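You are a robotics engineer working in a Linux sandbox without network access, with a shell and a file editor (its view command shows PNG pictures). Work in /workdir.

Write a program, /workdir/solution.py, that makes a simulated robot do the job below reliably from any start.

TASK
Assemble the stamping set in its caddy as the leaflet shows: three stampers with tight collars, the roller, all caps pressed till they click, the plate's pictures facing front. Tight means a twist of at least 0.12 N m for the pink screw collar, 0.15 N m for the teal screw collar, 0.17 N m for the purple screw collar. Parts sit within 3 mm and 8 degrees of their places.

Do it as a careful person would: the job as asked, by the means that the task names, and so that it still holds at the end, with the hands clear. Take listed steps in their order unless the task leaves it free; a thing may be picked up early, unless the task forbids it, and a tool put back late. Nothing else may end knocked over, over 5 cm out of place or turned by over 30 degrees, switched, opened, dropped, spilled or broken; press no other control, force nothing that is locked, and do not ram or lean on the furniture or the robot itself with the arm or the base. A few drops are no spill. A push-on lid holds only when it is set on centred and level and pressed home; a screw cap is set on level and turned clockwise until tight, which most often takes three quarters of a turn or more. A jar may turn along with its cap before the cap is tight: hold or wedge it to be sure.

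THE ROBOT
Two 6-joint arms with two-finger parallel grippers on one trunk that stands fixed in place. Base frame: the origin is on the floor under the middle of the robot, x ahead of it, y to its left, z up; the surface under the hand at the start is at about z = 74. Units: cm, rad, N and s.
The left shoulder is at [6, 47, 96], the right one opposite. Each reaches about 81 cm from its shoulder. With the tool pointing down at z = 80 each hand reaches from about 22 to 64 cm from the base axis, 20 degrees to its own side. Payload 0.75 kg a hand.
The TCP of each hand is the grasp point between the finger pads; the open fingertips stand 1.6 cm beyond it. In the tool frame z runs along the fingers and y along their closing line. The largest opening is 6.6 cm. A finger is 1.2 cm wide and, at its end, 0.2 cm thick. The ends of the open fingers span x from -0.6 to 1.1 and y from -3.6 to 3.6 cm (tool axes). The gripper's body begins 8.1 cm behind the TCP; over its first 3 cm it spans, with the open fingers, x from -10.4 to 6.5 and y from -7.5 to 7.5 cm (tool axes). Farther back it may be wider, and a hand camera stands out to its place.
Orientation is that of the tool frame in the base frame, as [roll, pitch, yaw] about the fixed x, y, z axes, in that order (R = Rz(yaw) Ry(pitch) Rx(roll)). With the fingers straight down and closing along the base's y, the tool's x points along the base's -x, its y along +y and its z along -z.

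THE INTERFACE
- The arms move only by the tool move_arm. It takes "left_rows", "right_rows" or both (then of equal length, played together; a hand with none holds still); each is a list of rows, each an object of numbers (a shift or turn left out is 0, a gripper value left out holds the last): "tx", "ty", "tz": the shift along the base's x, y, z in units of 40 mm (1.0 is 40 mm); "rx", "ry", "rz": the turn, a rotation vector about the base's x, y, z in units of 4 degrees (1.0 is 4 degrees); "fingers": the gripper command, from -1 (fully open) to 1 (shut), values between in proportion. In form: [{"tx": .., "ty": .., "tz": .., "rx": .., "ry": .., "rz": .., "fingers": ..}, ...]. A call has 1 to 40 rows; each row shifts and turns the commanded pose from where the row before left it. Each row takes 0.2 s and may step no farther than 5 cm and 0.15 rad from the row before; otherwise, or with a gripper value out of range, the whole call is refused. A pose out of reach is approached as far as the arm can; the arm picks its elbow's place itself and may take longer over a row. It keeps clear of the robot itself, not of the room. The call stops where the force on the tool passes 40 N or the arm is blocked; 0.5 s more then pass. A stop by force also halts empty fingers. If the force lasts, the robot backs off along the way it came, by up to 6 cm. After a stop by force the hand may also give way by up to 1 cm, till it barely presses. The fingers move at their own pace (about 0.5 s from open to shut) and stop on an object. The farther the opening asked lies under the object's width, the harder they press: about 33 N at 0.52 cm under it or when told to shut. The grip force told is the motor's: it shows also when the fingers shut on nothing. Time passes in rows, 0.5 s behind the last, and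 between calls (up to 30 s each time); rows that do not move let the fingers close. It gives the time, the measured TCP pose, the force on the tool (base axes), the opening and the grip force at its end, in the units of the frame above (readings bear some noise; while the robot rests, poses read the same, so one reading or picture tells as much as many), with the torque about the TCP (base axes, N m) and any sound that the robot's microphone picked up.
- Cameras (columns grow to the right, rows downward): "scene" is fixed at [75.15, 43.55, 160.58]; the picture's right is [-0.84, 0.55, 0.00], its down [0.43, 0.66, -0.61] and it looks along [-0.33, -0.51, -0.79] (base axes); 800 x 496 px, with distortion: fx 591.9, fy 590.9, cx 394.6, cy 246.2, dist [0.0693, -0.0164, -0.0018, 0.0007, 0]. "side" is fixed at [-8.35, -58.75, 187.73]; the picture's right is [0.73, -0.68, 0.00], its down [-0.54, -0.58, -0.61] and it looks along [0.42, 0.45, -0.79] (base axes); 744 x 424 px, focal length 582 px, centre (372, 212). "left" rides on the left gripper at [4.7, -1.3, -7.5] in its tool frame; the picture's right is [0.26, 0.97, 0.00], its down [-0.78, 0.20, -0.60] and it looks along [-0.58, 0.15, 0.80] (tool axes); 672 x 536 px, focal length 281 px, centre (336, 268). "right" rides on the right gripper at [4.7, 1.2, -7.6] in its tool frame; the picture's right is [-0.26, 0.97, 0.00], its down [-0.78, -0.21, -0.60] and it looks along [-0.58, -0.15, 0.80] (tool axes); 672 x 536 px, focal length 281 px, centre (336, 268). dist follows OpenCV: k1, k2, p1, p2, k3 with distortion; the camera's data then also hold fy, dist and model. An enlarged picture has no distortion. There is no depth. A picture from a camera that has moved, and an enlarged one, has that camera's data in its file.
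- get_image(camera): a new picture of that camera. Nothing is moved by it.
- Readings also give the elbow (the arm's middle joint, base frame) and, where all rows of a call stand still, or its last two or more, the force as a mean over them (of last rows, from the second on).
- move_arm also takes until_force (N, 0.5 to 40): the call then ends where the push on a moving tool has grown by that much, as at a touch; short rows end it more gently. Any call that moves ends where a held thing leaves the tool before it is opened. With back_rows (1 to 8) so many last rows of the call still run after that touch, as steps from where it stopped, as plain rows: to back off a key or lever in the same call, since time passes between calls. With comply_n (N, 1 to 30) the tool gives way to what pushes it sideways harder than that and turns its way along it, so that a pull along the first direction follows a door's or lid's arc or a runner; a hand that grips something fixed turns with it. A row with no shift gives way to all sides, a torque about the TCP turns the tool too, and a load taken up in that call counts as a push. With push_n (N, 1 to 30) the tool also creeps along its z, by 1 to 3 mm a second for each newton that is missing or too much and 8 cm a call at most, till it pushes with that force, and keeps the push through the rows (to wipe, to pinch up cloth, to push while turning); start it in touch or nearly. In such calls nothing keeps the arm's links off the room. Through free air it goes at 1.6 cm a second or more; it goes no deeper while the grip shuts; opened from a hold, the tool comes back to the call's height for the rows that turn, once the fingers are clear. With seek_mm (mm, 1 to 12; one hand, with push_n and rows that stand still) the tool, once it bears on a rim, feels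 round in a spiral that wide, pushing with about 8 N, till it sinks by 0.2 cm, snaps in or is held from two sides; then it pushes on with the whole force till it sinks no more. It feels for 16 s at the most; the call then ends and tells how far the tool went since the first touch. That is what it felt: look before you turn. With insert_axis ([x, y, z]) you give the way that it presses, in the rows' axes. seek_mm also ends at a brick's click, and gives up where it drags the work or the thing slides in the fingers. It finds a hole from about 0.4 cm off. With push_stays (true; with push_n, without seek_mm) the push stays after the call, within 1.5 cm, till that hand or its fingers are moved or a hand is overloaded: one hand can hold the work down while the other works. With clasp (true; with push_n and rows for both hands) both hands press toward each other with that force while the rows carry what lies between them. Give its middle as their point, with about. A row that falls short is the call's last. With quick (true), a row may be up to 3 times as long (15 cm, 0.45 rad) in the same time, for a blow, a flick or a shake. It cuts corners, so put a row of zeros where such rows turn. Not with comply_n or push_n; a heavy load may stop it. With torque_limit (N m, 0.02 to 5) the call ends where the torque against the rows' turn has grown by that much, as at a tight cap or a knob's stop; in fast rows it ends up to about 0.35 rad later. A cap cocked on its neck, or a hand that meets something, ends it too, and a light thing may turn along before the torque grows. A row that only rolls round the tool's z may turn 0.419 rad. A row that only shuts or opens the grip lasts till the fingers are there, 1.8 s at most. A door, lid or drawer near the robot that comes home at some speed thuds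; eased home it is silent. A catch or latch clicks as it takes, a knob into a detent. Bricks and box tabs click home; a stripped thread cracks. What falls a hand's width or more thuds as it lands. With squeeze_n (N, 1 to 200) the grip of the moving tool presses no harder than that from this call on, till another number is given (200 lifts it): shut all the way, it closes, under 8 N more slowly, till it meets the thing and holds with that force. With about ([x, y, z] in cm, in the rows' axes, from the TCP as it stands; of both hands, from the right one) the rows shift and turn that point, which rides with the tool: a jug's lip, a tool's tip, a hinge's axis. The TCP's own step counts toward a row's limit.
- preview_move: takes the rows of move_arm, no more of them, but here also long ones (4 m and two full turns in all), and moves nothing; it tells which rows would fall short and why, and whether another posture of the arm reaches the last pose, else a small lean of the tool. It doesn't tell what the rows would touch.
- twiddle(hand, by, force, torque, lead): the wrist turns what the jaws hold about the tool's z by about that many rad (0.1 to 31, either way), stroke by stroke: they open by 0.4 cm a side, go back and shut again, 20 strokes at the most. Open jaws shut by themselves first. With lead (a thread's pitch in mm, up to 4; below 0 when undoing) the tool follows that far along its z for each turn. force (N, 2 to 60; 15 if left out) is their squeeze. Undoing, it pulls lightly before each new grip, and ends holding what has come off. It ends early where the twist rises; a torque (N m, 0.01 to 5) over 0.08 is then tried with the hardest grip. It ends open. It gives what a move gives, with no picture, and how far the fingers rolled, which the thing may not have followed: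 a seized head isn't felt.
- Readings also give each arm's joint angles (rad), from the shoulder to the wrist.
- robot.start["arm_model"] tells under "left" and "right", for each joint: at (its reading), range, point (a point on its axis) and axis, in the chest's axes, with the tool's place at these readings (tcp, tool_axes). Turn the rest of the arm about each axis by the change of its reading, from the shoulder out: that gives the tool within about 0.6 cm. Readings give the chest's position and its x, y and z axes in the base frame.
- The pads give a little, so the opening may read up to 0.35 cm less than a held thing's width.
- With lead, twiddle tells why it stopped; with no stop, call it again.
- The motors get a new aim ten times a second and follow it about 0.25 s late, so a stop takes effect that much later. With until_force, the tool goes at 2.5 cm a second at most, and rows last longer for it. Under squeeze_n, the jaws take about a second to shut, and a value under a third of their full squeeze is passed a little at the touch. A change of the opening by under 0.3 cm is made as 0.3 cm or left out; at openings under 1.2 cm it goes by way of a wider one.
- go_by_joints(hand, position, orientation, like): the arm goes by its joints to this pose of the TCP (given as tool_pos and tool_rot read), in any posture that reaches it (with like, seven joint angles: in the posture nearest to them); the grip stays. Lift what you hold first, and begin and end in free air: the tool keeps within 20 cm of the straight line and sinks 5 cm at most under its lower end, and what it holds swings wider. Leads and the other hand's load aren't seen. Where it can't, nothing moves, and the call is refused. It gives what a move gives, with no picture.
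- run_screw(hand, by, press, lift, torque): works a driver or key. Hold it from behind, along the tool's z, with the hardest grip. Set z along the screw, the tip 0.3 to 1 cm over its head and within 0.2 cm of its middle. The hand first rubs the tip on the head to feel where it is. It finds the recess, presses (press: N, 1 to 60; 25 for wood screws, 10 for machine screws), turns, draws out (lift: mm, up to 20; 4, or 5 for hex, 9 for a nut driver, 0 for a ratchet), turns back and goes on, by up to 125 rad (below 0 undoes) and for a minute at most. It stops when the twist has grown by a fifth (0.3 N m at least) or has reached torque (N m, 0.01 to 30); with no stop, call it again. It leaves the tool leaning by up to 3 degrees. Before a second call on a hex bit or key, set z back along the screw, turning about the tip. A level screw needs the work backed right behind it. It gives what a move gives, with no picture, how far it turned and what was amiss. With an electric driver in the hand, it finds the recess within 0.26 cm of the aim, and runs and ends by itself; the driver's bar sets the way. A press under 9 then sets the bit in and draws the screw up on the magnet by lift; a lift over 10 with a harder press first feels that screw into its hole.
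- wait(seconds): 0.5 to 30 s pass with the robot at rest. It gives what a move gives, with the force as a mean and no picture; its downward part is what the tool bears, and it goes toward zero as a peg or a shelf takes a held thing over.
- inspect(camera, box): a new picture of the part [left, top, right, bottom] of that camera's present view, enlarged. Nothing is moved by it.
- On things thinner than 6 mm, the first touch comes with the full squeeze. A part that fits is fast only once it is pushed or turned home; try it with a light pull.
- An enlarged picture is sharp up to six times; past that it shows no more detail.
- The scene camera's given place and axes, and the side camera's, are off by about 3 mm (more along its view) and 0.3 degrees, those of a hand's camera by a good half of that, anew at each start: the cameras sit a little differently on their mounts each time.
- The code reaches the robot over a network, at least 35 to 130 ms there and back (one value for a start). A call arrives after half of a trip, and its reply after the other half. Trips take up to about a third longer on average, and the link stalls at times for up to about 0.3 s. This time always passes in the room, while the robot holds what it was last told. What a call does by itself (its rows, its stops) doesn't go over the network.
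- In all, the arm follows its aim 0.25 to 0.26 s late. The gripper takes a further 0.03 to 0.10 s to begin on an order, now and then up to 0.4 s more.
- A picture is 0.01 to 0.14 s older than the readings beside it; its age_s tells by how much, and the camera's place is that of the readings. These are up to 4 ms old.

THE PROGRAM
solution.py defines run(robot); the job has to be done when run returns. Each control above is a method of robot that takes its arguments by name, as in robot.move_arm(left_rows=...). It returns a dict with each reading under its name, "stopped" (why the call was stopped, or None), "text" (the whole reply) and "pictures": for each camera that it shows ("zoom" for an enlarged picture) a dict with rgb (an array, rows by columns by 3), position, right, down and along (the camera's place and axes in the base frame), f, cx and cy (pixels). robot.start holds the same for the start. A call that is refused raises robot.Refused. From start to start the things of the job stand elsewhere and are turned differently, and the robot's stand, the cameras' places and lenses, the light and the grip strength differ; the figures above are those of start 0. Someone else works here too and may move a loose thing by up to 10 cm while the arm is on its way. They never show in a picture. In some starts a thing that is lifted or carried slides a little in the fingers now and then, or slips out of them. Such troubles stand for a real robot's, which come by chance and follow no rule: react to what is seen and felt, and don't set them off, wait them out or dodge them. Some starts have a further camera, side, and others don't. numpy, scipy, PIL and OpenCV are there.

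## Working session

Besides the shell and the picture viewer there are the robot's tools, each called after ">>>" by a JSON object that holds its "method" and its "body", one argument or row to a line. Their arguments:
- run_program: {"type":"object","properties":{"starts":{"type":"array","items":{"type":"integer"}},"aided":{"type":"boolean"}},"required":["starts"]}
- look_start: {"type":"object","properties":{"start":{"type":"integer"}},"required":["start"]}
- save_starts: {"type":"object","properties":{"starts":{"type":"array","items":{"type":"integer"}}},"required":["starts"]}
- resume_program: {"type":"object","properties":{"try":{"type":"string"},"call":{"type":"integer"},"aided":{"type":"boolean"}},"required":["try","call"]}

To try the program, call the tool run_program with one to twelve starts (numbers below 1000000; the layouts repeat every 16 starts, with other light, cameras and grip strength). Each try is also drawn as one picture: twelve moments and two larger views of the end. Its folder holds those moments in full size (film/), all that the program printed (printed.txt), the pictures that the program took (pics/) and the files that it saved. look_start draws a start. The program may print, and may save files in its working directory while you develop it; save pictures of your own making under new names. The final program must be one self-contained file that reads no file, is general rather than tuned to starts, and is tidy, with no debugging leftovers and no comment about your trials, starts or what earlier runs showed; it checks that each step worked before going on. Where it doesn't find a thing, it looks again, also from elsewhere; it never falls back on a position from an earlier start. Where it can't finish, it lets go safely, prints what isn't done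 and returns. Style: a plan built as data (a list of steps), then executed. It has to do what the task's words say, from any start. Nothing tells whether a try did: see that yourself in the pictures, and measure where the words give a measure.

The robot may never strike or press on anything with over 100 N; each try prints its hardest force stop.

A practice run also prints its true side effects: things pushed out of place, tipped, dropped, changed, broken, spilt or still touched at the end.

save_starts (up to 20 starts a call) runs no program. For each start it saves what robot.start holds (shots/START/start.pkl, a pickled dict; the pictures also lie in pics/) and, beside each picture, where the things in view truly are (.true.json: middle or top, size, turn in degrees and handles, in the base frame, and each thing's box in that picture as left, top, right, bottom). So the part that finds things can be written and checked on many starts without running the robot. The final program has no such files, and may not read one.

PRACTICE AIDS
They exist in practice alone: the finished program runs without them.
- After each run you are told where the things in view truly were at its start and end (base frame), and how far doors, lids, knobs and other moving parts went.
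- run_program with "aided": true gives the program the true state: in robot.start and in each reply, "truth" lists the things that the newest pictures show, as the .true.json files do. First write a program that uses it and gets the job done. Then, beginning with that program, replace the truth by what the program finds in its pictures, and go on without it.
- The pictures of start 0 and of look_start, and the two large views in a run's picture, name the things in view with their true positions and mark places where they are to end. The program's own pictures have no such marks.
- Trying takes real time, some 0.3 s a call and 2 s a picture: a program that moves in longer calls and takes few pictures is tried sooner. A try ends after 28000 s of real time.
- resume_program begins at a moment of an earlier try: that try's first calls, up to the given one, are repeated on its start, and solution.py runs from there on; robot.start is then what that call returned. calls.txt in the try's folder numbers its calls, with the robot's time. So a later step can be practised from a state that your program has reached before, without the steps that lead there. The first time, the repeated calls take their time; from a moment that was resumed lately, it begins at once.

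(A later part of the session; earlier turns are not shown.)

```bash
cd /workdir; grep -h TRIAL runs/026_start*/log.txt | grep barrel | cut -c1-150 | sort -k4,4 -k5,5n | head -70; grep -h "^done" runs/024_start*/printed.txt | cut -c1-330
```

```text
TRIAL pink barrel helix -0.15 0.00 lag 0.18 truelag 0.05 tilt 1 | from -0.3 0.1 1.9 t1 to -0.0 0.0 1.1 t1 defl 0.20 -0.04  after t1  #438
TRIAL purple barrel helix -0.15 0.00 lag 0.08 truelag -0.05 tilt 1 | from -0.2 -0.0 1.7 t0 to -0.1 -0.1 1.0 t1 defl 0.18 0.00  after t1  #307
TRIAL purple barrel helix -0.15 0.00 lag 0.20 truelag 0.05 tilt 1 | from -0.2 -0.0 1.8 t1 to -0.1 -0.0 1.1 t1 defl 0.16 0.01  after t0  #413
TRIAL teal barrel helix -0.15 0.00 lag -0.02 truelag -0.15 tilt 0 | from -0.2 -0.0 1.9 t0 to -0.1 0.0 0.9 t0 defl 0.06 -0.01  after t1  #109
TRIAL teal barrel helix -0.15 0.00 lag 0.13 truelag 0.05 tilt 1 | from -0.4 0.0 2.0 t1 to -0.2 0.1 1.1 t1 defl 0.20 0.03  after t1  #318
TRIAL teal barrel helix -0.15 0.00 lag 0.27 truelag 0.15 tilt 2 | from -0.4 0.2 2.0 t2 to -0.1 0.1 1.2 t2 defl 0.32 0.01  after t2  #482
TRIAL pink barrel helix -0.05 0.13 lag 0.15 truelag 0.05 tilt 1 | from -0.0 0.2 1.9 t1 to 0.1 0.1 1.1 t1 defl 0.13 -0.15  after t1  #151
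TRIAL purple barrel helix -0.05 0.13 lag 0.14 truelag 0.05 tilt 1 | from -0.2 0.1 1.9 t1 to 0.0 0.0 1.1 t1 defl 0.18 -0.09  after t2  #210
TRIAL purple barrel helix -0.05 0.13 lag 0.28 truelag 0.15 tilt 1 | from -0.1 0.1 1.9 t1 to -0.1 0.0 1.2 t1 defl -0.05 -0.10  after t1  #123
TRIAL teal barrel helix -0.05 0.13 lag -0.03 truelag -0.05 tilt 1 | from -0.1 0.2 1.9 t1 to -0.1 0.0 1.0 t1 defl 0.01 -0.08  after t1  #397
TRIAL teal barrel helix -0.05 0.13 lag 0.05 truelag 0.05 tilt 1 | from -0.2 0.1 2.0 t1 to -0.1 -0.1 1.1 t1 defl 0.16 -0.10  after t1  #369
TRIAL teal barrel helix -0.05 0.13 lag 0.27 truelag 0.15 tilt 2 | from -0.3 0.4 1.9 t2 to -0.1 0.1 1.2 t2 defl 0.20 -0.21  after t1  #516
TRIAL pink barrel helix 0.00 0.00 lag 0.10 truelag 0.05 tilt 2 | from -0.3 0.1 1.9 t1 to -0.1 -0.0 1.1 t2 defl 0.14 -0.06  after t1  #484
TRIAL pink collar helix 0.00 0.00 lag 0.01 truelag -0.15 tilt 1 | from 0.1 0.0 1.5 t1 to 0.1 -0.1 0.2 t1 defl 0.03 -0.07  base t1 after t1 barrel 2.3 
TRIAL purple barrel helix 0.00 0.00 lag -0.24 truelag -0.35 tilt 2 | from 0.0 -0.1 1.9 t2 to 0.0 -0.1 0.7 t2 defl 0.00 -0.02  after t2  #134
TRIAL purple barrel helix 0.00 0.00 lag 0.41 truelag 0.25 tilt 1 | from -0.0 -0.0 1.9 t1 to 0.1 -0.2 1.3 t1 defl 0.12 -0.16  after t1  #645
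TRIAL teal barrel helix 0.00 0.00 lag 0.11 truelag 0.05 tilt 1 | from -0.2 -0.0 2.1 t1 to -0.1 -0.0 1.1 t1 defl 0.06 0.01  after t0  #275
TRIAL teal barrel helix 0.00 0.00 lag 0.15 truelag 0.05 tilt 1 | from -0.1 0.0 1.9 t1 to -0.1 -0.1 1.1 t1 defl -0.02 -0.07  after t0  #382
TRIAL teal barrel helix 0.00 0.00 lag 0.16 truelag 0.05 tilt 2 | from -0.1 0.0 1.9 t2 to 0.0 -0.0 1.1 t2 defl 0.15 -0.02  after t2  #150
TRIAL teal collar helix 0.00 0.17 lag 0.04 truelag 0.05 tilt 0 | from 0.0 0.2 1.5 t0 to 0.2 -0.0 0.4 t0 defl 0.08 -0.18  base t0 after t1 barrel 3.2 t
TRIAL pink barrel helix 0.15 0.00 lag 0.17 truelag 0.15 tilt 1 | from 0.1 0.1 1.9 t1 to 0.1 -0.1 1.2 t1 defl 0.06 -0.07  after t2  #187
TRIAL purple barrel helix 0.15 0.00 lag 0.11 truelag 0.05 tilt 2 | from 0.0 -0.1 1.9 t2 to 0.0 -0.1 1.1 t2 defl -0.07 -0.04  after t2  #154
TRIAL purple barrel helix 0.15 0.00 lag 0.41 truelag 0.25 tilt 2 | from 0.1 -0.0 1.8 t1 to 0.2 -0.2 1.3 t2 defl 0.12 -0.19  after t2  #359
TRIAL teal barrel helix 0.15 0.00 lag 0.19 truelag 0.15 tilt 1 | from 0.0 0.0 1.9 t1 to 0.1 0.1 1.2 t1 defl -0.01 0.06  after t1  #284
TRIAL teal barrel helix 0.15 0.00 lag 0.20 truelag 0.25 tilt 1 | from -0.0 -0.1 2.1 t1 to 0.1 -0.0 1.3 t1 defl 0.20 0.05  after t1  #355
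TRIAL teal barrel helix 0.15 0.00 lag 1.21 truelag 0.35 tilt 1 | from 1.4 0.0 1.4 t2 to 2.0 0.2 1.4 t1 defl 0.55 0.19  after t2  #351
TRIAL purple collar helix 0.20 0.00 lag -0.13 truelag -0.15 tilt 2 | from 0.2 -0.2 1.6 t1 to 0.2 -0.1 0.2 t2 defl -0.00 -0.08  base t2 after t2 barrel
TRIAL pink barrel plain -0.15 0.00 lag 0.13 truelag 0.15 tilt 2 | from -0.4 -0.0 1.9 t2 to -0.3 0.0 1.2 t2 defl 0.08 0.01  after t2  #361
TRIAL purple barrel plain -0.15 0.00 lag 0.04 truelag -0.05 tilt 1 | from -0.2 -0.0 1.9 t1 to -0.1 -0.1 1.0 t1 defl 0.17 -0.01  after t2  #428
TRIAL purple barrel plain -0.15 0.00 lag 0.31 truelag 0.15 tilt 1 | from -0.1 0.0 1.9 t1 to -0.1 0.0 1.2 t1 defl 0.03 0.06  after t1  #149
TRIAL teal barrel plain -0.15 0.00 lag 0.18 truelag 0.15 tilt 2 | from -0.3 0.0 2.0 t1 to -0.1 0.0 1.2 t2 defl 0.12 0.00  after t2  #421
TRIAL teal barrel plain -0.15 0.00 lag 0.20 truelag 0.15 tilt 1 | from -0.4 0.0 1.9 t1 to -0.2 0.1 1.2 t1 defl 0.10 0.03  after t1  #295
TRIAL teal barrel plain -0.15 0.00 lag 0.27 truelag 0.15 tilt 3 | from -0.3 -0.0 1.9 t3 to -0.2 -0.0 1.2 t3 defl 0.07 -0.08  after t3  #230
TRIAL pink barrel plain -0.05 0.13 lag 0.03 truelag 0.05 tilt 2 | from -0.2 0.2 1.9 t2 to -0.0 0.1 1.1 t2 defl 0.12 -0.05  after t2  #332
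TRIAL purple barrel plain -0.05 0.13 lag 0.13 truelag -0.05 tilt 1 | from -0.2 -0.1 2.0 t1 to -0.0 -0.0 1.0 t1 defl 0.04 -0.11  after t1  #579
TRIAL purple barrel plain -0.05 0.13 lag 0.23 truelag 0.15 tilt 1 | from -0.2 0.1 1.9 t1 to -0.1 0.1 1.2 t1 defl 0.01 -0.02  after t1  #393
TRIAL teal barrel plain -0.05 0.13 lag 0.13 truelag 0.05 tilt 0 | from -0.1 0.1 1.9 t0 to -0.1 0.1 1.1 t0 defl 0.08 -0.06  after t1  #143
TRIAL teal barrel plain -0.05 0.13 lag 0.13 truelag 0.15 tilt 1 | from -0.2 0.1 2.0 t1 to -0.1 0.0 1.2 t1 defl 0.08 -0.00  after t1  #184
TRIAL teal barrel plain -0.05 0.13 lag 0.30 truelag 0.15 tilt 2 | from -0.2 0.1 2.0 t2 to -0.2 0.1 1.2 t2 defl 0.03 -0.04  after t2  #198
TRIAL pink barrel plain 0.00 0.00 lag -0.03 truelag -0.05 tilt 2 | from -0.1 0.0 2.0 t1 to -0.1 0.0 1.0 t2 defl 0.06 0.05  after t1  #455
TRIAL purple barrel plain 0.00 0.00 lag 0.16 truelag 0.05 tilt 1 | from -0.1 -0.0 1.9 t2 to 0.0 -0.1 1.1 t1 defl 0.04 -0.04  after t1  #367
TRIAL purple barrel plain 0.00 0.00 lag 0.20 truelag 0.05 tilt 1 | from -0.1 -0.1 1.7 t1 to -0.0 -0.0 1.1 t1 defl 0.07 -0.01  after t1  #333
TRIAL teal barrel plain 0.00 0.00 lag -0.05 truelag -0.15 tilt 2 | from -0.1 0.0 1.9 t2 to -0.0 0.1 0.9 t2 defl 0.03 0.00  after t3  #104
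TRIAL teal barrel plain 0.00 0.00 lag -0.15 truelag -0.15 tilt 1 | from -0.1 0.0 1.9 t1 to -0.1 0.0 0.9 t1 defl -0.04 0.05  after t1  #249
TRIAL teal barrel plain 0.00 0.00 lag 0.04 truelag 0.05 tilt 1 | from -0.2 -0.0 2.0 t1 to -0.1 -0.1 1.1 t1 defl 0.02 0.01  after t2  #236
TRIAL pink barrel plain 0.15 0.00 lag 0.08 truelag 0.05 tilt 2 | from 0.0 -0.0 1.9 t2 to -0.0 -0.1 1.1 t2 defl 0.03 -0.10  after t2  #265
TRIAL purple barrel plain 0.15 0.00 lag 0.12 truelag 0.05 tilt 2 | from 0.0 0.0 2.0 t2 to 0.0 0.0 1.1 t2 defl -0.10 0.05  after t1  #350
TRIAL purple barrel plain 0.15 0.00 lag 0.47 truelag 0.25 tilt 2 | from 0.2 -0.1 1.6 t1 to 0.2 -0.1 1.3 t2 defl 0.18 -0.07  after t3  #457
TRIAL teal barrel plain 0.15 0.00 lag -0.13 truelag -0.15 tilt 1 | from 0.1 -0.1 2.2 t1 to -0.1 0.1 0.9 t1 defl -0.16 0.05  after t1  #227
TRIAL teal barrel plain 0.15 0.00 lag 0.14 truelag 0.15 tilt 1 | from -0.0 -0.0 2.2 t1 to -0.0 -0.0 1.2 t1 defl -0.03 0.07  after t1  #151
TRIAL teal barrel plain 0.15 0.00 lag 0.17 truelag 0.05 tilt 2 | from 0.0 -0.0 2.0 t2 to -0.0 0.1 1.1 t2 defl -0.02 0.01  after t3  #213
TRIAL pink barrel push -0.15 0.00 lag 0.12 truelag 0.15 tilt 2 | from -0.3 0.0 2.0 t2 to -0.2 0.1 1.2 t2 defl 0.13 0.05  after t2  #348
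TRIAL purple barrel push -0.15 0.00 lag 0.27 truelag 0.05 tilt 1 | from -0.2 -0.0 1.8 t1 to -0.1 0.0 1.1 t1 defl 0.04 0.02  after t1  #429
TRIAL purple barrel push -0.15 0.00 lag 0.29 truelag 0.25 tilt 5 | from -0.3 -0.0 1.9 t2 to -0.2 0.1 1.3 t5 defl 0.16 0.01  after t5  #297
TRIAL teal barrel push -0.15 0.00 lag 0.17 truelag 0.15 tilt 2 | from -0.3 -0.1 2.0 t1 to -0.2 -0.0 1.2 t2 defl 0.10 -0.03  after t2  #118
TRIAL teal barrel push -0.15 0.00 lag 0.18 truelag 0.15 tilt 1 | from -0.4 -0.0 1.8 t1 to -0.2 -0.0 1.2 t1 defl 0.05 -0.03  after t1  #462
TRIAL teal barrel push -0.15 0.00 lag 0.31 truelag 0.15 tilt 3 | from -0.3 0.1 1.8 t2 to -0.3 0.1 1.2 t3 defl 0.01 0.03  after t3  #176
TRIAL pink barrel push -0.05 0.13 lag 0.02 truelag -0.05 tilt 2 | from -0.1 0.2 1.9 t1 to -0.0 0.1 1.0 t2 defl 0.06 -0.07  after t2  #167
TRIAL purple barrel push -0.05 0.13 lag -0.32 truelag -0.45 tilt 1 | from 0.0 0.1 1.8 t1 to -0.1 0.0 0.6 t1 defl -0.07 -0.09  after t2  #198
TRIAL purple barrel push -0.05 0.13 lag -0.39 truelag -0.55 tilt 1 | from -0.1 0.1 2.0 t1 to -0.1 -0.0 0.5 t1 defl 0.06 -0.16  after t1  #196
TRIAL teal barrel push -0.05 0.13 lag -0.45 truelag -0.55 tilt 4 | from -0.1 0.2 1.8 t1 to -0.2 0.1 0.5 t4 defl -0.17 -0.04  after t4  #315
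TRIAL teal barrel push -0.05 0.13 lag 0.25 truelag 0.15 tilt 2 | from -0.3 0.1 1.9 t1 to -0.2 0.1 1.2 t2 defl 0.05 -0.04  after t1  #102
TRIAL teal barrel push -0.05 0.13 lag 0.38 truelag 0.35 tilt 0 | from -0.3 0.3 1.9 t2 to -0.4 0.2 1.4 t0 defl 0.04 -0.15  after t0  #444
TRIAL pink barrel push 0.00 0.00 lag -0.01 truelag 0.05 tilt 2 | from -0.2 0.1 2.0 t2 to -0.1 0.0 1.1 t2 defl 0.05 0.06  after t2  #304
TRIAL purple barrel push 0.00 0.00 lag -0.71 truelag -0.85 tilt 3 | from -0.1 -0.1 1.9 t1 to -0.1 0.0 0.2 t3 defl -0.30 0.06  after t7  #236
TRIAL purple barrel push 0.00 0.00 lag 0.21 truelag 0.05 tilt 0 | from -0.1 -0.1 1.9 t1 to -0.1 -0.0 1.1 t0 defl -0.05 -0.00  after t0  #458
TRIAL purple collar push 0.00 0.00 lag -0.14 truelag -0.25 tilt 0 | from 0.0 0.0 1.5 t1 to -0.1 -0.1 0.1 t0 defl -0.01 -0.08  base t0 after t0 barrel 
TRIAL teal barrel push 0.00 0.00 lag -0.51 truelag -0.55 tilt 3 | from -0.1 0.0 1.9 t1 to -0.1 0.0 0.5 t3 defl -0.10 0.06  after t3  #269
TRIAL teal barrel push 0.00 0.00 lag 0.07 truelag 0.05 tilt 1 | from -0.2 -0.0 1.9 t1 to -0.1 -0.1 1.1 t1 defl 0.03 0.01  after t2  #252
TRIAL teal barrel push 0.00 0.00 lag 0.37 truelag 0.35 tilt 1 | from -0.3 0.1 2.0 t2 to -0.2 0.2 1.4 t1 defl 0.14 0.03  after t1  #429
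done 18 of 23 calls 1605 real 1914 ['1#129 the teal barrel does not sit right', '10#860 the pink collar does not sit right', '5#925 the pink jelly is not where it was', '5#1002 the pink jelly is not where it was', '5#1067 the pink jelly is not where it was', '5#1138 the pink jelly is not where it was', '5#1203 the pink jelly is 
done 18 of 23 calls 1572 real 1848 ['4#327 the teal jelly does not go in', '6#503 the purple collar does not sit right', '3#560 the purple jelly is not where it was', '3#617 the purple jelly is not where it was', '3#674 the purple jelly is not where it was', '3#731 the purple jelly is not where it was', '3#788 the purple jelly i
done 23 of 23 calls 1327 real 1526 []
done 9 of 23 calls 1274 real 1799 ['10#784 the pink collar does not sit right', '10#865 the pink collar does not sit right', '10#914 the pink collar is not where it was', '10#1005 the pink collar is not where it was', '5#1062 no grasp takes the pink jelly to its place', '5#1127 the pink jelly is not where it was', '5#1198 the pi
done 1 of 23 calls 916 real 1578 ['1#251 the fingers are 2.7 cm apart and do not hold the part', '2#450 the fingers are 1.9 cm apart and do not hold the part', '0#477 the purple barrel is not where it was', '0#506 the purple barrel is not where it was', '1#656 the teal barrel does not sit right', '2#705 the pink barrel looks dif
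done 10 of 23 calls 1037 real 1566 ['0#157 the purple barrel does not sit right', '5#394 the pink jelly is not where it was', '5#448 the pink jelly looks different each time', '8#740 the teal collar does not sit right', '8#984 the teal collar is not where it was', '8#1003 no grasp takes the teal collar to its place', '8#1017 no 
done 17 of 23 calls 1985 real 2197 ['16#1066 the pink cap does not sit right', '1#1134 no grasp takes the teal barrel to its place', '1#1226 the teal barrel looks different each time', '1#1344 stopped in row 4 (right hand): the held thing left the tool; the comma', '1#1427 the fingers are 4.0 cm apart and do not hold the part', 
done 23 of 23 calls 1520 real 1899 ['5#424 the pink jelly does not go in']
done 23 of 23 calls 1443 real 1704 ['8#637 the fingers are 0.0 cm apart and do not hold the part']
done 23 of 23 calls 1450 real 1733 []
done 2 of 23 calls 1029 real 1827 ['1#271 the teal barrel does not go in', '1#434 the teal barrel does not go in', '1#549 the teal barrel does not go in', '1#653 the teal barrel does not go in', '1#784 the teal barrel does not go in', '1#896 the teal barrel does not go in']
done 23 of 23 calls 1203 real 1395 []
```

```bash
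cd /workdir; cat src/40_parts.py; sed -n 1,60p src/35_caddy.py
```

```text
# ---------------------------------------------------------------- the parts
# A part's frame lies in the middle of its underside, z along its axis.

RING_POINTS = 48


def ring(radius, height, count=RING_POINTS, phase=0.0):
    return radius * compass(phase + np.arange(count) * 2 * np.pi / count) + height * Z


def frustum(low, low_radius, high, high_radius=None):
    return np.r_[ring(low_radius, low), ring(low_radius if high_radius is None else high_radius, high)]


@dataclass
class Grip:
    """Where the pads may close on a part, the width there and a dislike of it.

    The pads' middle may lie aside along the part's y, or stay short of its axis; they may come askew.
    """
    height: float
    width: float
    cost: float = 0.0
    aside: float = 0.0
    short: float = 0.0
    skew: float = 0.0


@dataclass
class Shape:
    """A stack of convex pieces, from the bottom up.

    Rims (height, radius, which way they face) show inside its outline; rests are the tilts,
    in degrees, at which it stays put on a table; symmetry is the least spin that changes nothing.
    """
    kind: str
    colour: str
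    height: float
    pieces: list
    rims: list
    grips: list
    rests: tuple
    symmetry: float = 0.0
    bore: float = 0.0

    def __post_init__(self):
        self.points = np.concatenate(self.pieces)
        self.radius = norm(self.points[:, :2], axis=1).max()
        self.middle, self.extent = Z * self.height / 2, np.hypot(self.radius, self.height / 2)
        self.spans = np.array([(p[:, 2].min(), p[:, 2].max(), norm(p[:, :2], axis=1).max()) for p in self.pieces])

    def middle_at(self, pose):
        return pose[..., :3, 3] + pose[..., :3, 2] * self.height / 2

    def alike(self, first, second):
        """Whether two poses are much the same."""
        return norm(self.middle_at(first) - self.middle_at(second)) < 1.5 and first[:3, 2] @ second[:3, 2] > 0.9

    def carry_along(self, tool, before, after):
        """A tool pose moved with the part from one measurement to the next; spin about its axis does not count."""
        if self.kind == 'plate':
            return after @ inv(before) @ tool
        tilting = turn(unit(np.cross(before[:3, 2], after[:3, 2])), angle_between(before[:3, 2], after[:3, 2]))
        return shift(self.middle_at(after)) @ tilting @ shift(-self.middle_at(before)) @ tool

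    def resting(self, spot, tilt, yaw):
        """The pose in which it rests on this spot with its top leaning toward the yaw."""
        leaning = turn(Z, yaw) @ turn(Y, tilt) @ shift(-self.middle)
        return shift(spot - apply(leaning, self.points)[:, 2].min() * Z) @ leaning


def barrel_shape(colour, radius):
    corner, waist = (radius - 0.2) / np.cos(np.pi / 6), radius - 0.31
    pieces = [np.r_[ring(corner, 0.07, 6, np.pi / 6), ring(corner, 1.57, 6, np.pi / 6)], frustum(1.57, waist, 2.8),
              frustum(2.8, waist, 3.92, radius), frustum(3.92, radius, 5.1)]
    return Shape('barrel', colour, 5.2, pieces, [(5.1, radius - 0.195, 1)],
                 [Grip(4.4, 2 * radius), Grip(0.9, 2 * radius - 0.2, 4.0)], (0, 87, 180), np.pi / 3)


def jelly_shape(radius):
    body = radius - 0.2
    pieces = [frustum(0.08, radius, 0.79), frustum(0.79, body, 2.08), frustum(2.08, body, 2.33, 0.67 * body),
              frustum(2.33, 0.67 * body, 2.5, 0.1 * body)]
    return Shape('jelly', 'pale', 2.5, pieces, [(0.79, radius, 1), (0.79, body, 1)],
                 [Grip(1.8, 2 * body), Grip(1.6, 2 * body, 0.7, short=0.35)], (0, 99, 180))


def collar_shape(colour, radius):
    pieces = [frustum(0.01, radius, 1.11), frustum(1.11, radius - 0.505, 1.57)]
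    return Shape('collar', colour, 1.6, pieces, [(1.57, radius - 0.795, 1), (0.01, radius - 0.28, -1)],
                 [Grip(0.95, 2 * radius), Grip(1.1, 2 * radius, 0.5), Grip(0.55, 2 * radius, 2.0, short=0.25)],
                 (0, 90, 180), bore=radius - 0.795)


def cap_shape(colour, radius, height, bore):
    body = np.r_[frustum(0.02, radius, height - 0.12), ring(radius - 0.13, height)]
    grips = [Grip(h, 2 * radius, 2 * abs(h - 0.65 * height)) for h in (1.05, 1.3)] + [Grip(0.45 * height, 2 * radius, 2.0, short=0.3)]
    return Shape('cap', colour, height, [body], [(0.02, bore, -1)], grips, (0, 90, 180))


def plate_shape():
    corners = [ring(0.4, 0, 16)[:, [2, 0, 1]] + [x, y, z]
               for x, y, z in itertools.product((-0.1, 0.1), (-2.6, 2.6), (0.4, 5.6))]
    return Shape('plate', 'blue', 6.0, [np.concatenate(corners)], [],
                 [Grip(4.9, 0.2, 0.5, side) for side in (-0.8, 0.8)] + [Grip(5.0, 0.2, 1.0, side) for side in (-2.0, 2.0)],
                 (90, 270), 2 * np.pi)


def all_shapes():
    shapes = {}
    for colour, radius in (('pink', 1.3), ('teal', 1.7), ('purple', 2.1)):
        shapes[colour + ' barrel'] = barrel_shape(colour, radius)
        shapes[colour + ' jelly'] = jelly_shape(radius - 0.295)
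        shapes[colour + ' collar'] = collar_shape(colour, radius + 0.32)
        shapes[colour + ' cap'] = cap_shape(colour, radius + 0.155, 1.97, radius - 0.1)
    handle = [np.r_[ring(0.75, 0.0), frustum(0.15, 0.895, 5.6)], frustum(5.6, 1.9, 5.9),
              np.r_[frustum(5.9, 0.795, 10.55), ring(0.6, 10.75)], frustum(10.75, 0.39, 11.56)]
    shapes['handle'] = Shape('handle', 'yellow', 11.6, handle, [],
                             [Grip(7.4, 1.6), Grip(8.6, 1.6, 0.5), Grip(3.4, 1.8, 1.0)], (0, 80, 103))
    shapes['roll'] = Shape('roll', 'pale', 4.8, [frustum(0.02, 1.8, 4.78)], [(4.78, 0.95, 1), (0.02, 0.95, -1)],
                           [Grip(2.6, 3.6), Grip(3.6, 3.6, 0.4)], (0, 90), bore=0.95)
    shapes['end cap'] = cap_shape('yellow', 1.495, 1.2, 0.5)
    shapes['plate'] = plate_shape()
    return shapes


SHAPES = all_shapes()


def outlines(view, shape, pose):
    """Each piece's outline in the picture: its corners in space and in pixels."""
    result = []
    for piece in shape.pieces:
        points = apply(pose, piece)
        pixels = view.project(points)
        order = cv2.convexHull(pixels.astype(np.float32), returnPoints=False)[:, 0]
        result.append((points[order], pixels[order]))
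    return result


def depth_inside(corners, pixels):
    """How far the pixels lie inside a convex outline."""
    inward = unit(np.roll(corners, -1, 0) - corners)[:, ::-1] * [-1, 1]
    return (pixels @ inward.T - (corners * inward).sum(1)).min(1)


def part_edges(shape, spacing=3.0):
    """The edge model of a part: its outline and the rims that face the camera."""
    def model(view, pose):
        hulls = outlines(view, shape, pose)
        eye_height = apply(inv(pose), view.eye[None])[0, 2]
        step = max(spacing, view.scale(pose[:3, 3]) * 0.1)
        points, normals, style = [], [], []
        for index, (corners, pixels) in enumerate(hulls):
            sides = np.roll(pixels, -1, 0) - pixels
            run = np.r_[0, np.cumsum(norm(sides, axis=1))]
            places = np.arange(step / 2, run[-1], step)
            side = np.searchsorted(run, places) - 1
            share = ((places - run[side]) / (run[side + 1] - run[side]))[:, None]
            along = corners[side] * (1 - share) + np.roll(corners, -1, 0)[side] * share
            outward = unit(sides[side])[:, ::-1] * [1, -1]
            beside = view.project(along) + outward
            free = np.ones(len(side), bool)
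            for other, (_, outline) in enumerate(hulls):
                if other != index:
                    free &= depth_inside(outline, beside) < -0.3
            points.append(along[free])
            normals.append(outward[free])
            style.append(np.full(free.sum(), OUTLINE))
        for height, radius, facing in shape.rims:
            if (eye_height - height) * facing > 0.3 * norm(view.eye - pose[:3, 3]):
                rim = apply(pose, ring(radius, height, 32))
                outward = rim - apply(pose, height * Z[None])
                points.append(rim)
                normals.append(picture_normals(view, rim, np.cross(pose[:3, 2], outward), outward))
                style.append(np.full(len(rim), CREASE))
        return Edges(np.concatenate(points), np.concatenate(normals), np.concatenate(style), shape.colour)
    return model


# ---------------------------------------------------------------- the caddy and its board
# The caddy's frame lies in the middle of its top, x away from the robot.

CADDY_HALF, CADDY_HEIGHT, CHAMFER = np.array([5.31, 13.21]), 2.4, 0.23
BOARD_MIDDLE, BOARD_HALF, BOARD_HEIGHT = np.array([-5.0, 0.0]), np.array([14.9, 31.4]), 0.8
SOCKETS = {'pink': (-1.9, 10.3), 'teal': (-1.9, 3.9), 'purple': (-1.9, -3.3), 'yellow': (-1.9, -10.3)}
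SOCKET_SIZES = {'pink': 1.11, 'teal': 1.51, 'purple': 1.91, 'yellow': 0.885}
SLOT_MIDDLE, SLOT_HALF = np.array([3.7, 0.5]), np.array([0.15, 3.05])
TABLE_HEIGHT = 74.0
SURE_SUPPORT, LEAST_SUPPORT = 0.92, 0.65


def side_points(middle, normal, distance, half_length, count):
    """Points along a straight side, each with that side's normal."""
    places = np.linspace(-half_length, half_length, count)[:, None] * np.cross(Z, normal)
    return np.c_[np.r_[middle, 0] + normal * distance + places, np.tile(normal, (count, 1))]


def rectangle_points(middle, half, corner, spacing):
    sides = []
    for axis, sign in itertools.product((0, 1), (-1, 1)):
        length = half[1 - axis] - corner
        if length > 0:
            sides.append(side_points(middle, sign * np.eye(3)[axis], half[axis], length, int(2 * length / spacing) + 2))
    return np.concatenate(sides)


def caddy_rim():
    """Points on the edges of the caddy's top, and the walls' outward normals."""
    holes = [rectangle_points(SLOT_MIDDLE, SLOT_HALF, 0.3, 0.7)]
    for colour, middle in SOCKETS.items():
        size = SOCKET_SIZES[colour]
        sides, half, count = (14, 0.0, 1) if colour == 'yellow' else (6, 0.42 * size, 4)
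        holes += [side_points(middle, normal, size, half, count)
                  for normal in compass(np.arange(sides) * 2 * np.pi / sides)]
    rim = np.r_[rectangle_points((0, 0), CADDY_HALF, 1.4, 0.6), np.concatenate(holes) * [1, 1, 1, -1, -1, -1]]
    return rim[:, :3], rim[:, 3:]


CADDY_RIM = caddy_rim()
BOARD_RIM = np.split(rectangle_points(BOARD_MIDDLE, BOARD_HALF, 1.4, 1.2), 2, 1)


def picture_normals(view, points, tangents, outward):
    """Unit normals in the picture of the edges through the points, on their outward side."""
    pixels = view.project(points)
    along = unit(view.project(points + 0.01 * tangents) - pixels)
    normals = along[:, ::-1] * [-1, 1]
    return normals * np.sign(((view.project(points + 0.01 * outward) - pixels) * normals).sum(1))[:, None]


def caddy_edges(view, pose, with_board=False):
    """The edges of the caddy, and of the board under it as long as the caddy has not been touched."""
    eye = apply(inv(pose), view.eye[None])[0]
    points, walls = CADDY_RIM
    chamfer_seen = ((walls + Z) * (eye - points)).sum(1, keepdims=True) > 0
    top = points - CHAMFER * np.where(chamfer_seen, Z, walls)
    points, sides = BOARD_RIM if with_board else np.zeros((2, 0, 3))
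    side_seen = (sides * (eye - points)).sum(1, keepdims=True) > 0
    board = points - Z * (CADDY_HEIGHT + BOARD_HEIGHT / 2 * side_seen)
```

```bash
cd /workdir; grep -H TRIAL runs/026_start*/log.txt | grep " collar " | sed 's/runs.026_//;s/.log.txt:TRIAL//' | cut -c1-190; cat dev/ed.py; cat dev/lg.py
```

```text
start35 teal collar twist 0.20 0.00 lag -0.09 truelag -0.25 tilt 2 | from 0.2 0.1 1.5 t1 to 0.2 0.0 0.1 t2 defl -0.09 -0.07  base t2 after t0 barrel 2.1 t0 jelly 2.0 t0 #605
start36 teal collar helix 0.00 0.17 lag 0.04 truelag 0.05 tilt 0 | from 0.0 0.2 1.5 t0 to 0.2 -0.0 0.4 t0 defl 0.08 -0.18  base t0 after t1 barrel 3.2 t1 jelly 3.2 t1 #690
start41 pink collar twist 0.20 0.00 lag 0.60 truelag 0.45 tilt 0 | from 0.2 -0.0 1.8 t0 to 0.5 -0.0 0.8 t0 defl 0.27 -0.05  base t4 after t1  #636
start41 pink collar twist 0.00 0.00 lag 0.22 truelag 0.05 tilt 0 | from 0.1 0.1 1.5 t0 to 0.1 -0.1 0.4 t0 defl 0.12 -0.10  base t1 after t1  #655
start41 pink collar plain 0.20 0.00 lag 0.74 truelag 0.65 tilt 1 | from 0.2 -0.0 1.5 t0 to 0.5 -0.0 1.0 t1 defl 0.30 -0.08  base t1 after t1  #692
start41 pink collar helix 0.00 0.00 lag 0.01 truelag -0.15 tilt 1 | from 0.1 0.0 1.5 t1 to 0.1 -0.1 0.2 t1 defl 0.03 -0.07  base t1 after t1 barrel 2.3 t1 jelly 2.2 t1 #706
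start42 purple collar plain 0.00 0.00 lag 0.47 truelag 0.35 tilt 1 | from 0.0 -0.0 1.5 t0 to 0.0 0.2 0.7 t1 defl 0.09 0.14  base t1 after t2  #656
start42 purple collar push 0.00 0.00 lag -0.14 truelag -0.25 tilt 0 | from 0.0 0.0 1.5 t1 to -0.1 -0.1 0.1 t0 defl -0.01 -0.08  base t0 after t0 barrel 2.5 t0 jelly 2.5 t0 #678
start43 purple collar push -0.20 0.00 lag 0.32 truelag 0.25 tilt 4 | from -0.3 0.1 1.6 t1 to -0.3 0.1 0.6 t4 defl -0.04 0.04  base t0 after t4  #812
start43 purple collar late 0.00 0.17 lag 0.16 truelag 0.05 tilt 1 | from -0.0 0.3 1.5 t1 to -0.1 0.1 0.4 t1 defl -0.02 -0.21  base t0 after t1  #872
start43 purple collar plain -0.20 0.00 lag 0.52 truelag 0.45 tilt 0 | from -0.2 -0.0 1.6 t1 to -0.1 0.0 0.8 t0 defl 0.15 -0.05  base t0 after t0  #900
start43 purple collar helix 0.00 0.00 lag 0.47 truelag 0.35 tilt 0 | from -0.0 0.1 1.5 t1 to 0.2 -0.1 0.7 t0 defl 0.19 -0.16  base t0 after t1  #947
start43 purple collar plain 0.00 0.17 lag 0.46 truelag 0.35 tilt 0 | from 0.0 0.1 1.6 t1 to 0.1 0.1 0.7 t0 defl 0.21 -0.11  base t1 after t1  #969
start43 purple collar helix 0.20 0.00 lag -0.13 truelag -0.15 tilt 2 | from 0.2 -0.2 1.6 t1 to 0.2 -0.1 0.2 t2 defl -0.00 -0.08  base t2 after t2 barrel 2.3 t2 jelly 2.2 t2 #1025
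start46 teal collar push 0.00 0.17 lag 0.48 truelag 0.35 tilt 1 | from -0.1 0.2 1.6 t1 to -0.1 0.2 0.7 t1 defl -0.04 -0.02  base t0 after t1  #501
start46 teal collar twist 0.00 0.00 lag -0.09 truelag -0.25 tilt 1 | from -0.1 0.1 1.5 t1 to -0.2 -0.1 0.1 t1 defl -0.11 -0.09  base t1 after t2 barrel 2.4 t2 jelly 2.3 t2 #516
def sub(path,a,b,n=1):
    path='/workdir/src/'+path if not path.startswith('/') else path
    s=open(path).read(); assert a in s,(path,a); open(path,'w').write(s.replace(a,b,n))
def between(path,a,b,new):
    path='/workdir/src/'+path if not path.startswith('/') else path
    s=open(path).read(); i=s.index(a); j=s.index(b,i) if b else len(s); open(path,'w').write(s[:i]+new+s[j:])
import sys,re
# lg.py RUN START FROM TO : log lines between call numbers
run,st,a,b=sys.argv[1],sys.argv[2],int(sys.argv[3]),int(sys.argv[4])
n=0
for l in open(f'/workdir/runs/{run}_start{st}/log.txt'):
    m=re.search(r'#(\d+)',l)
    if m: n=int(m.group(1))
    if a<=n<=b: print(re.sub(r' +',' ',l.rstrip())[:190])
```

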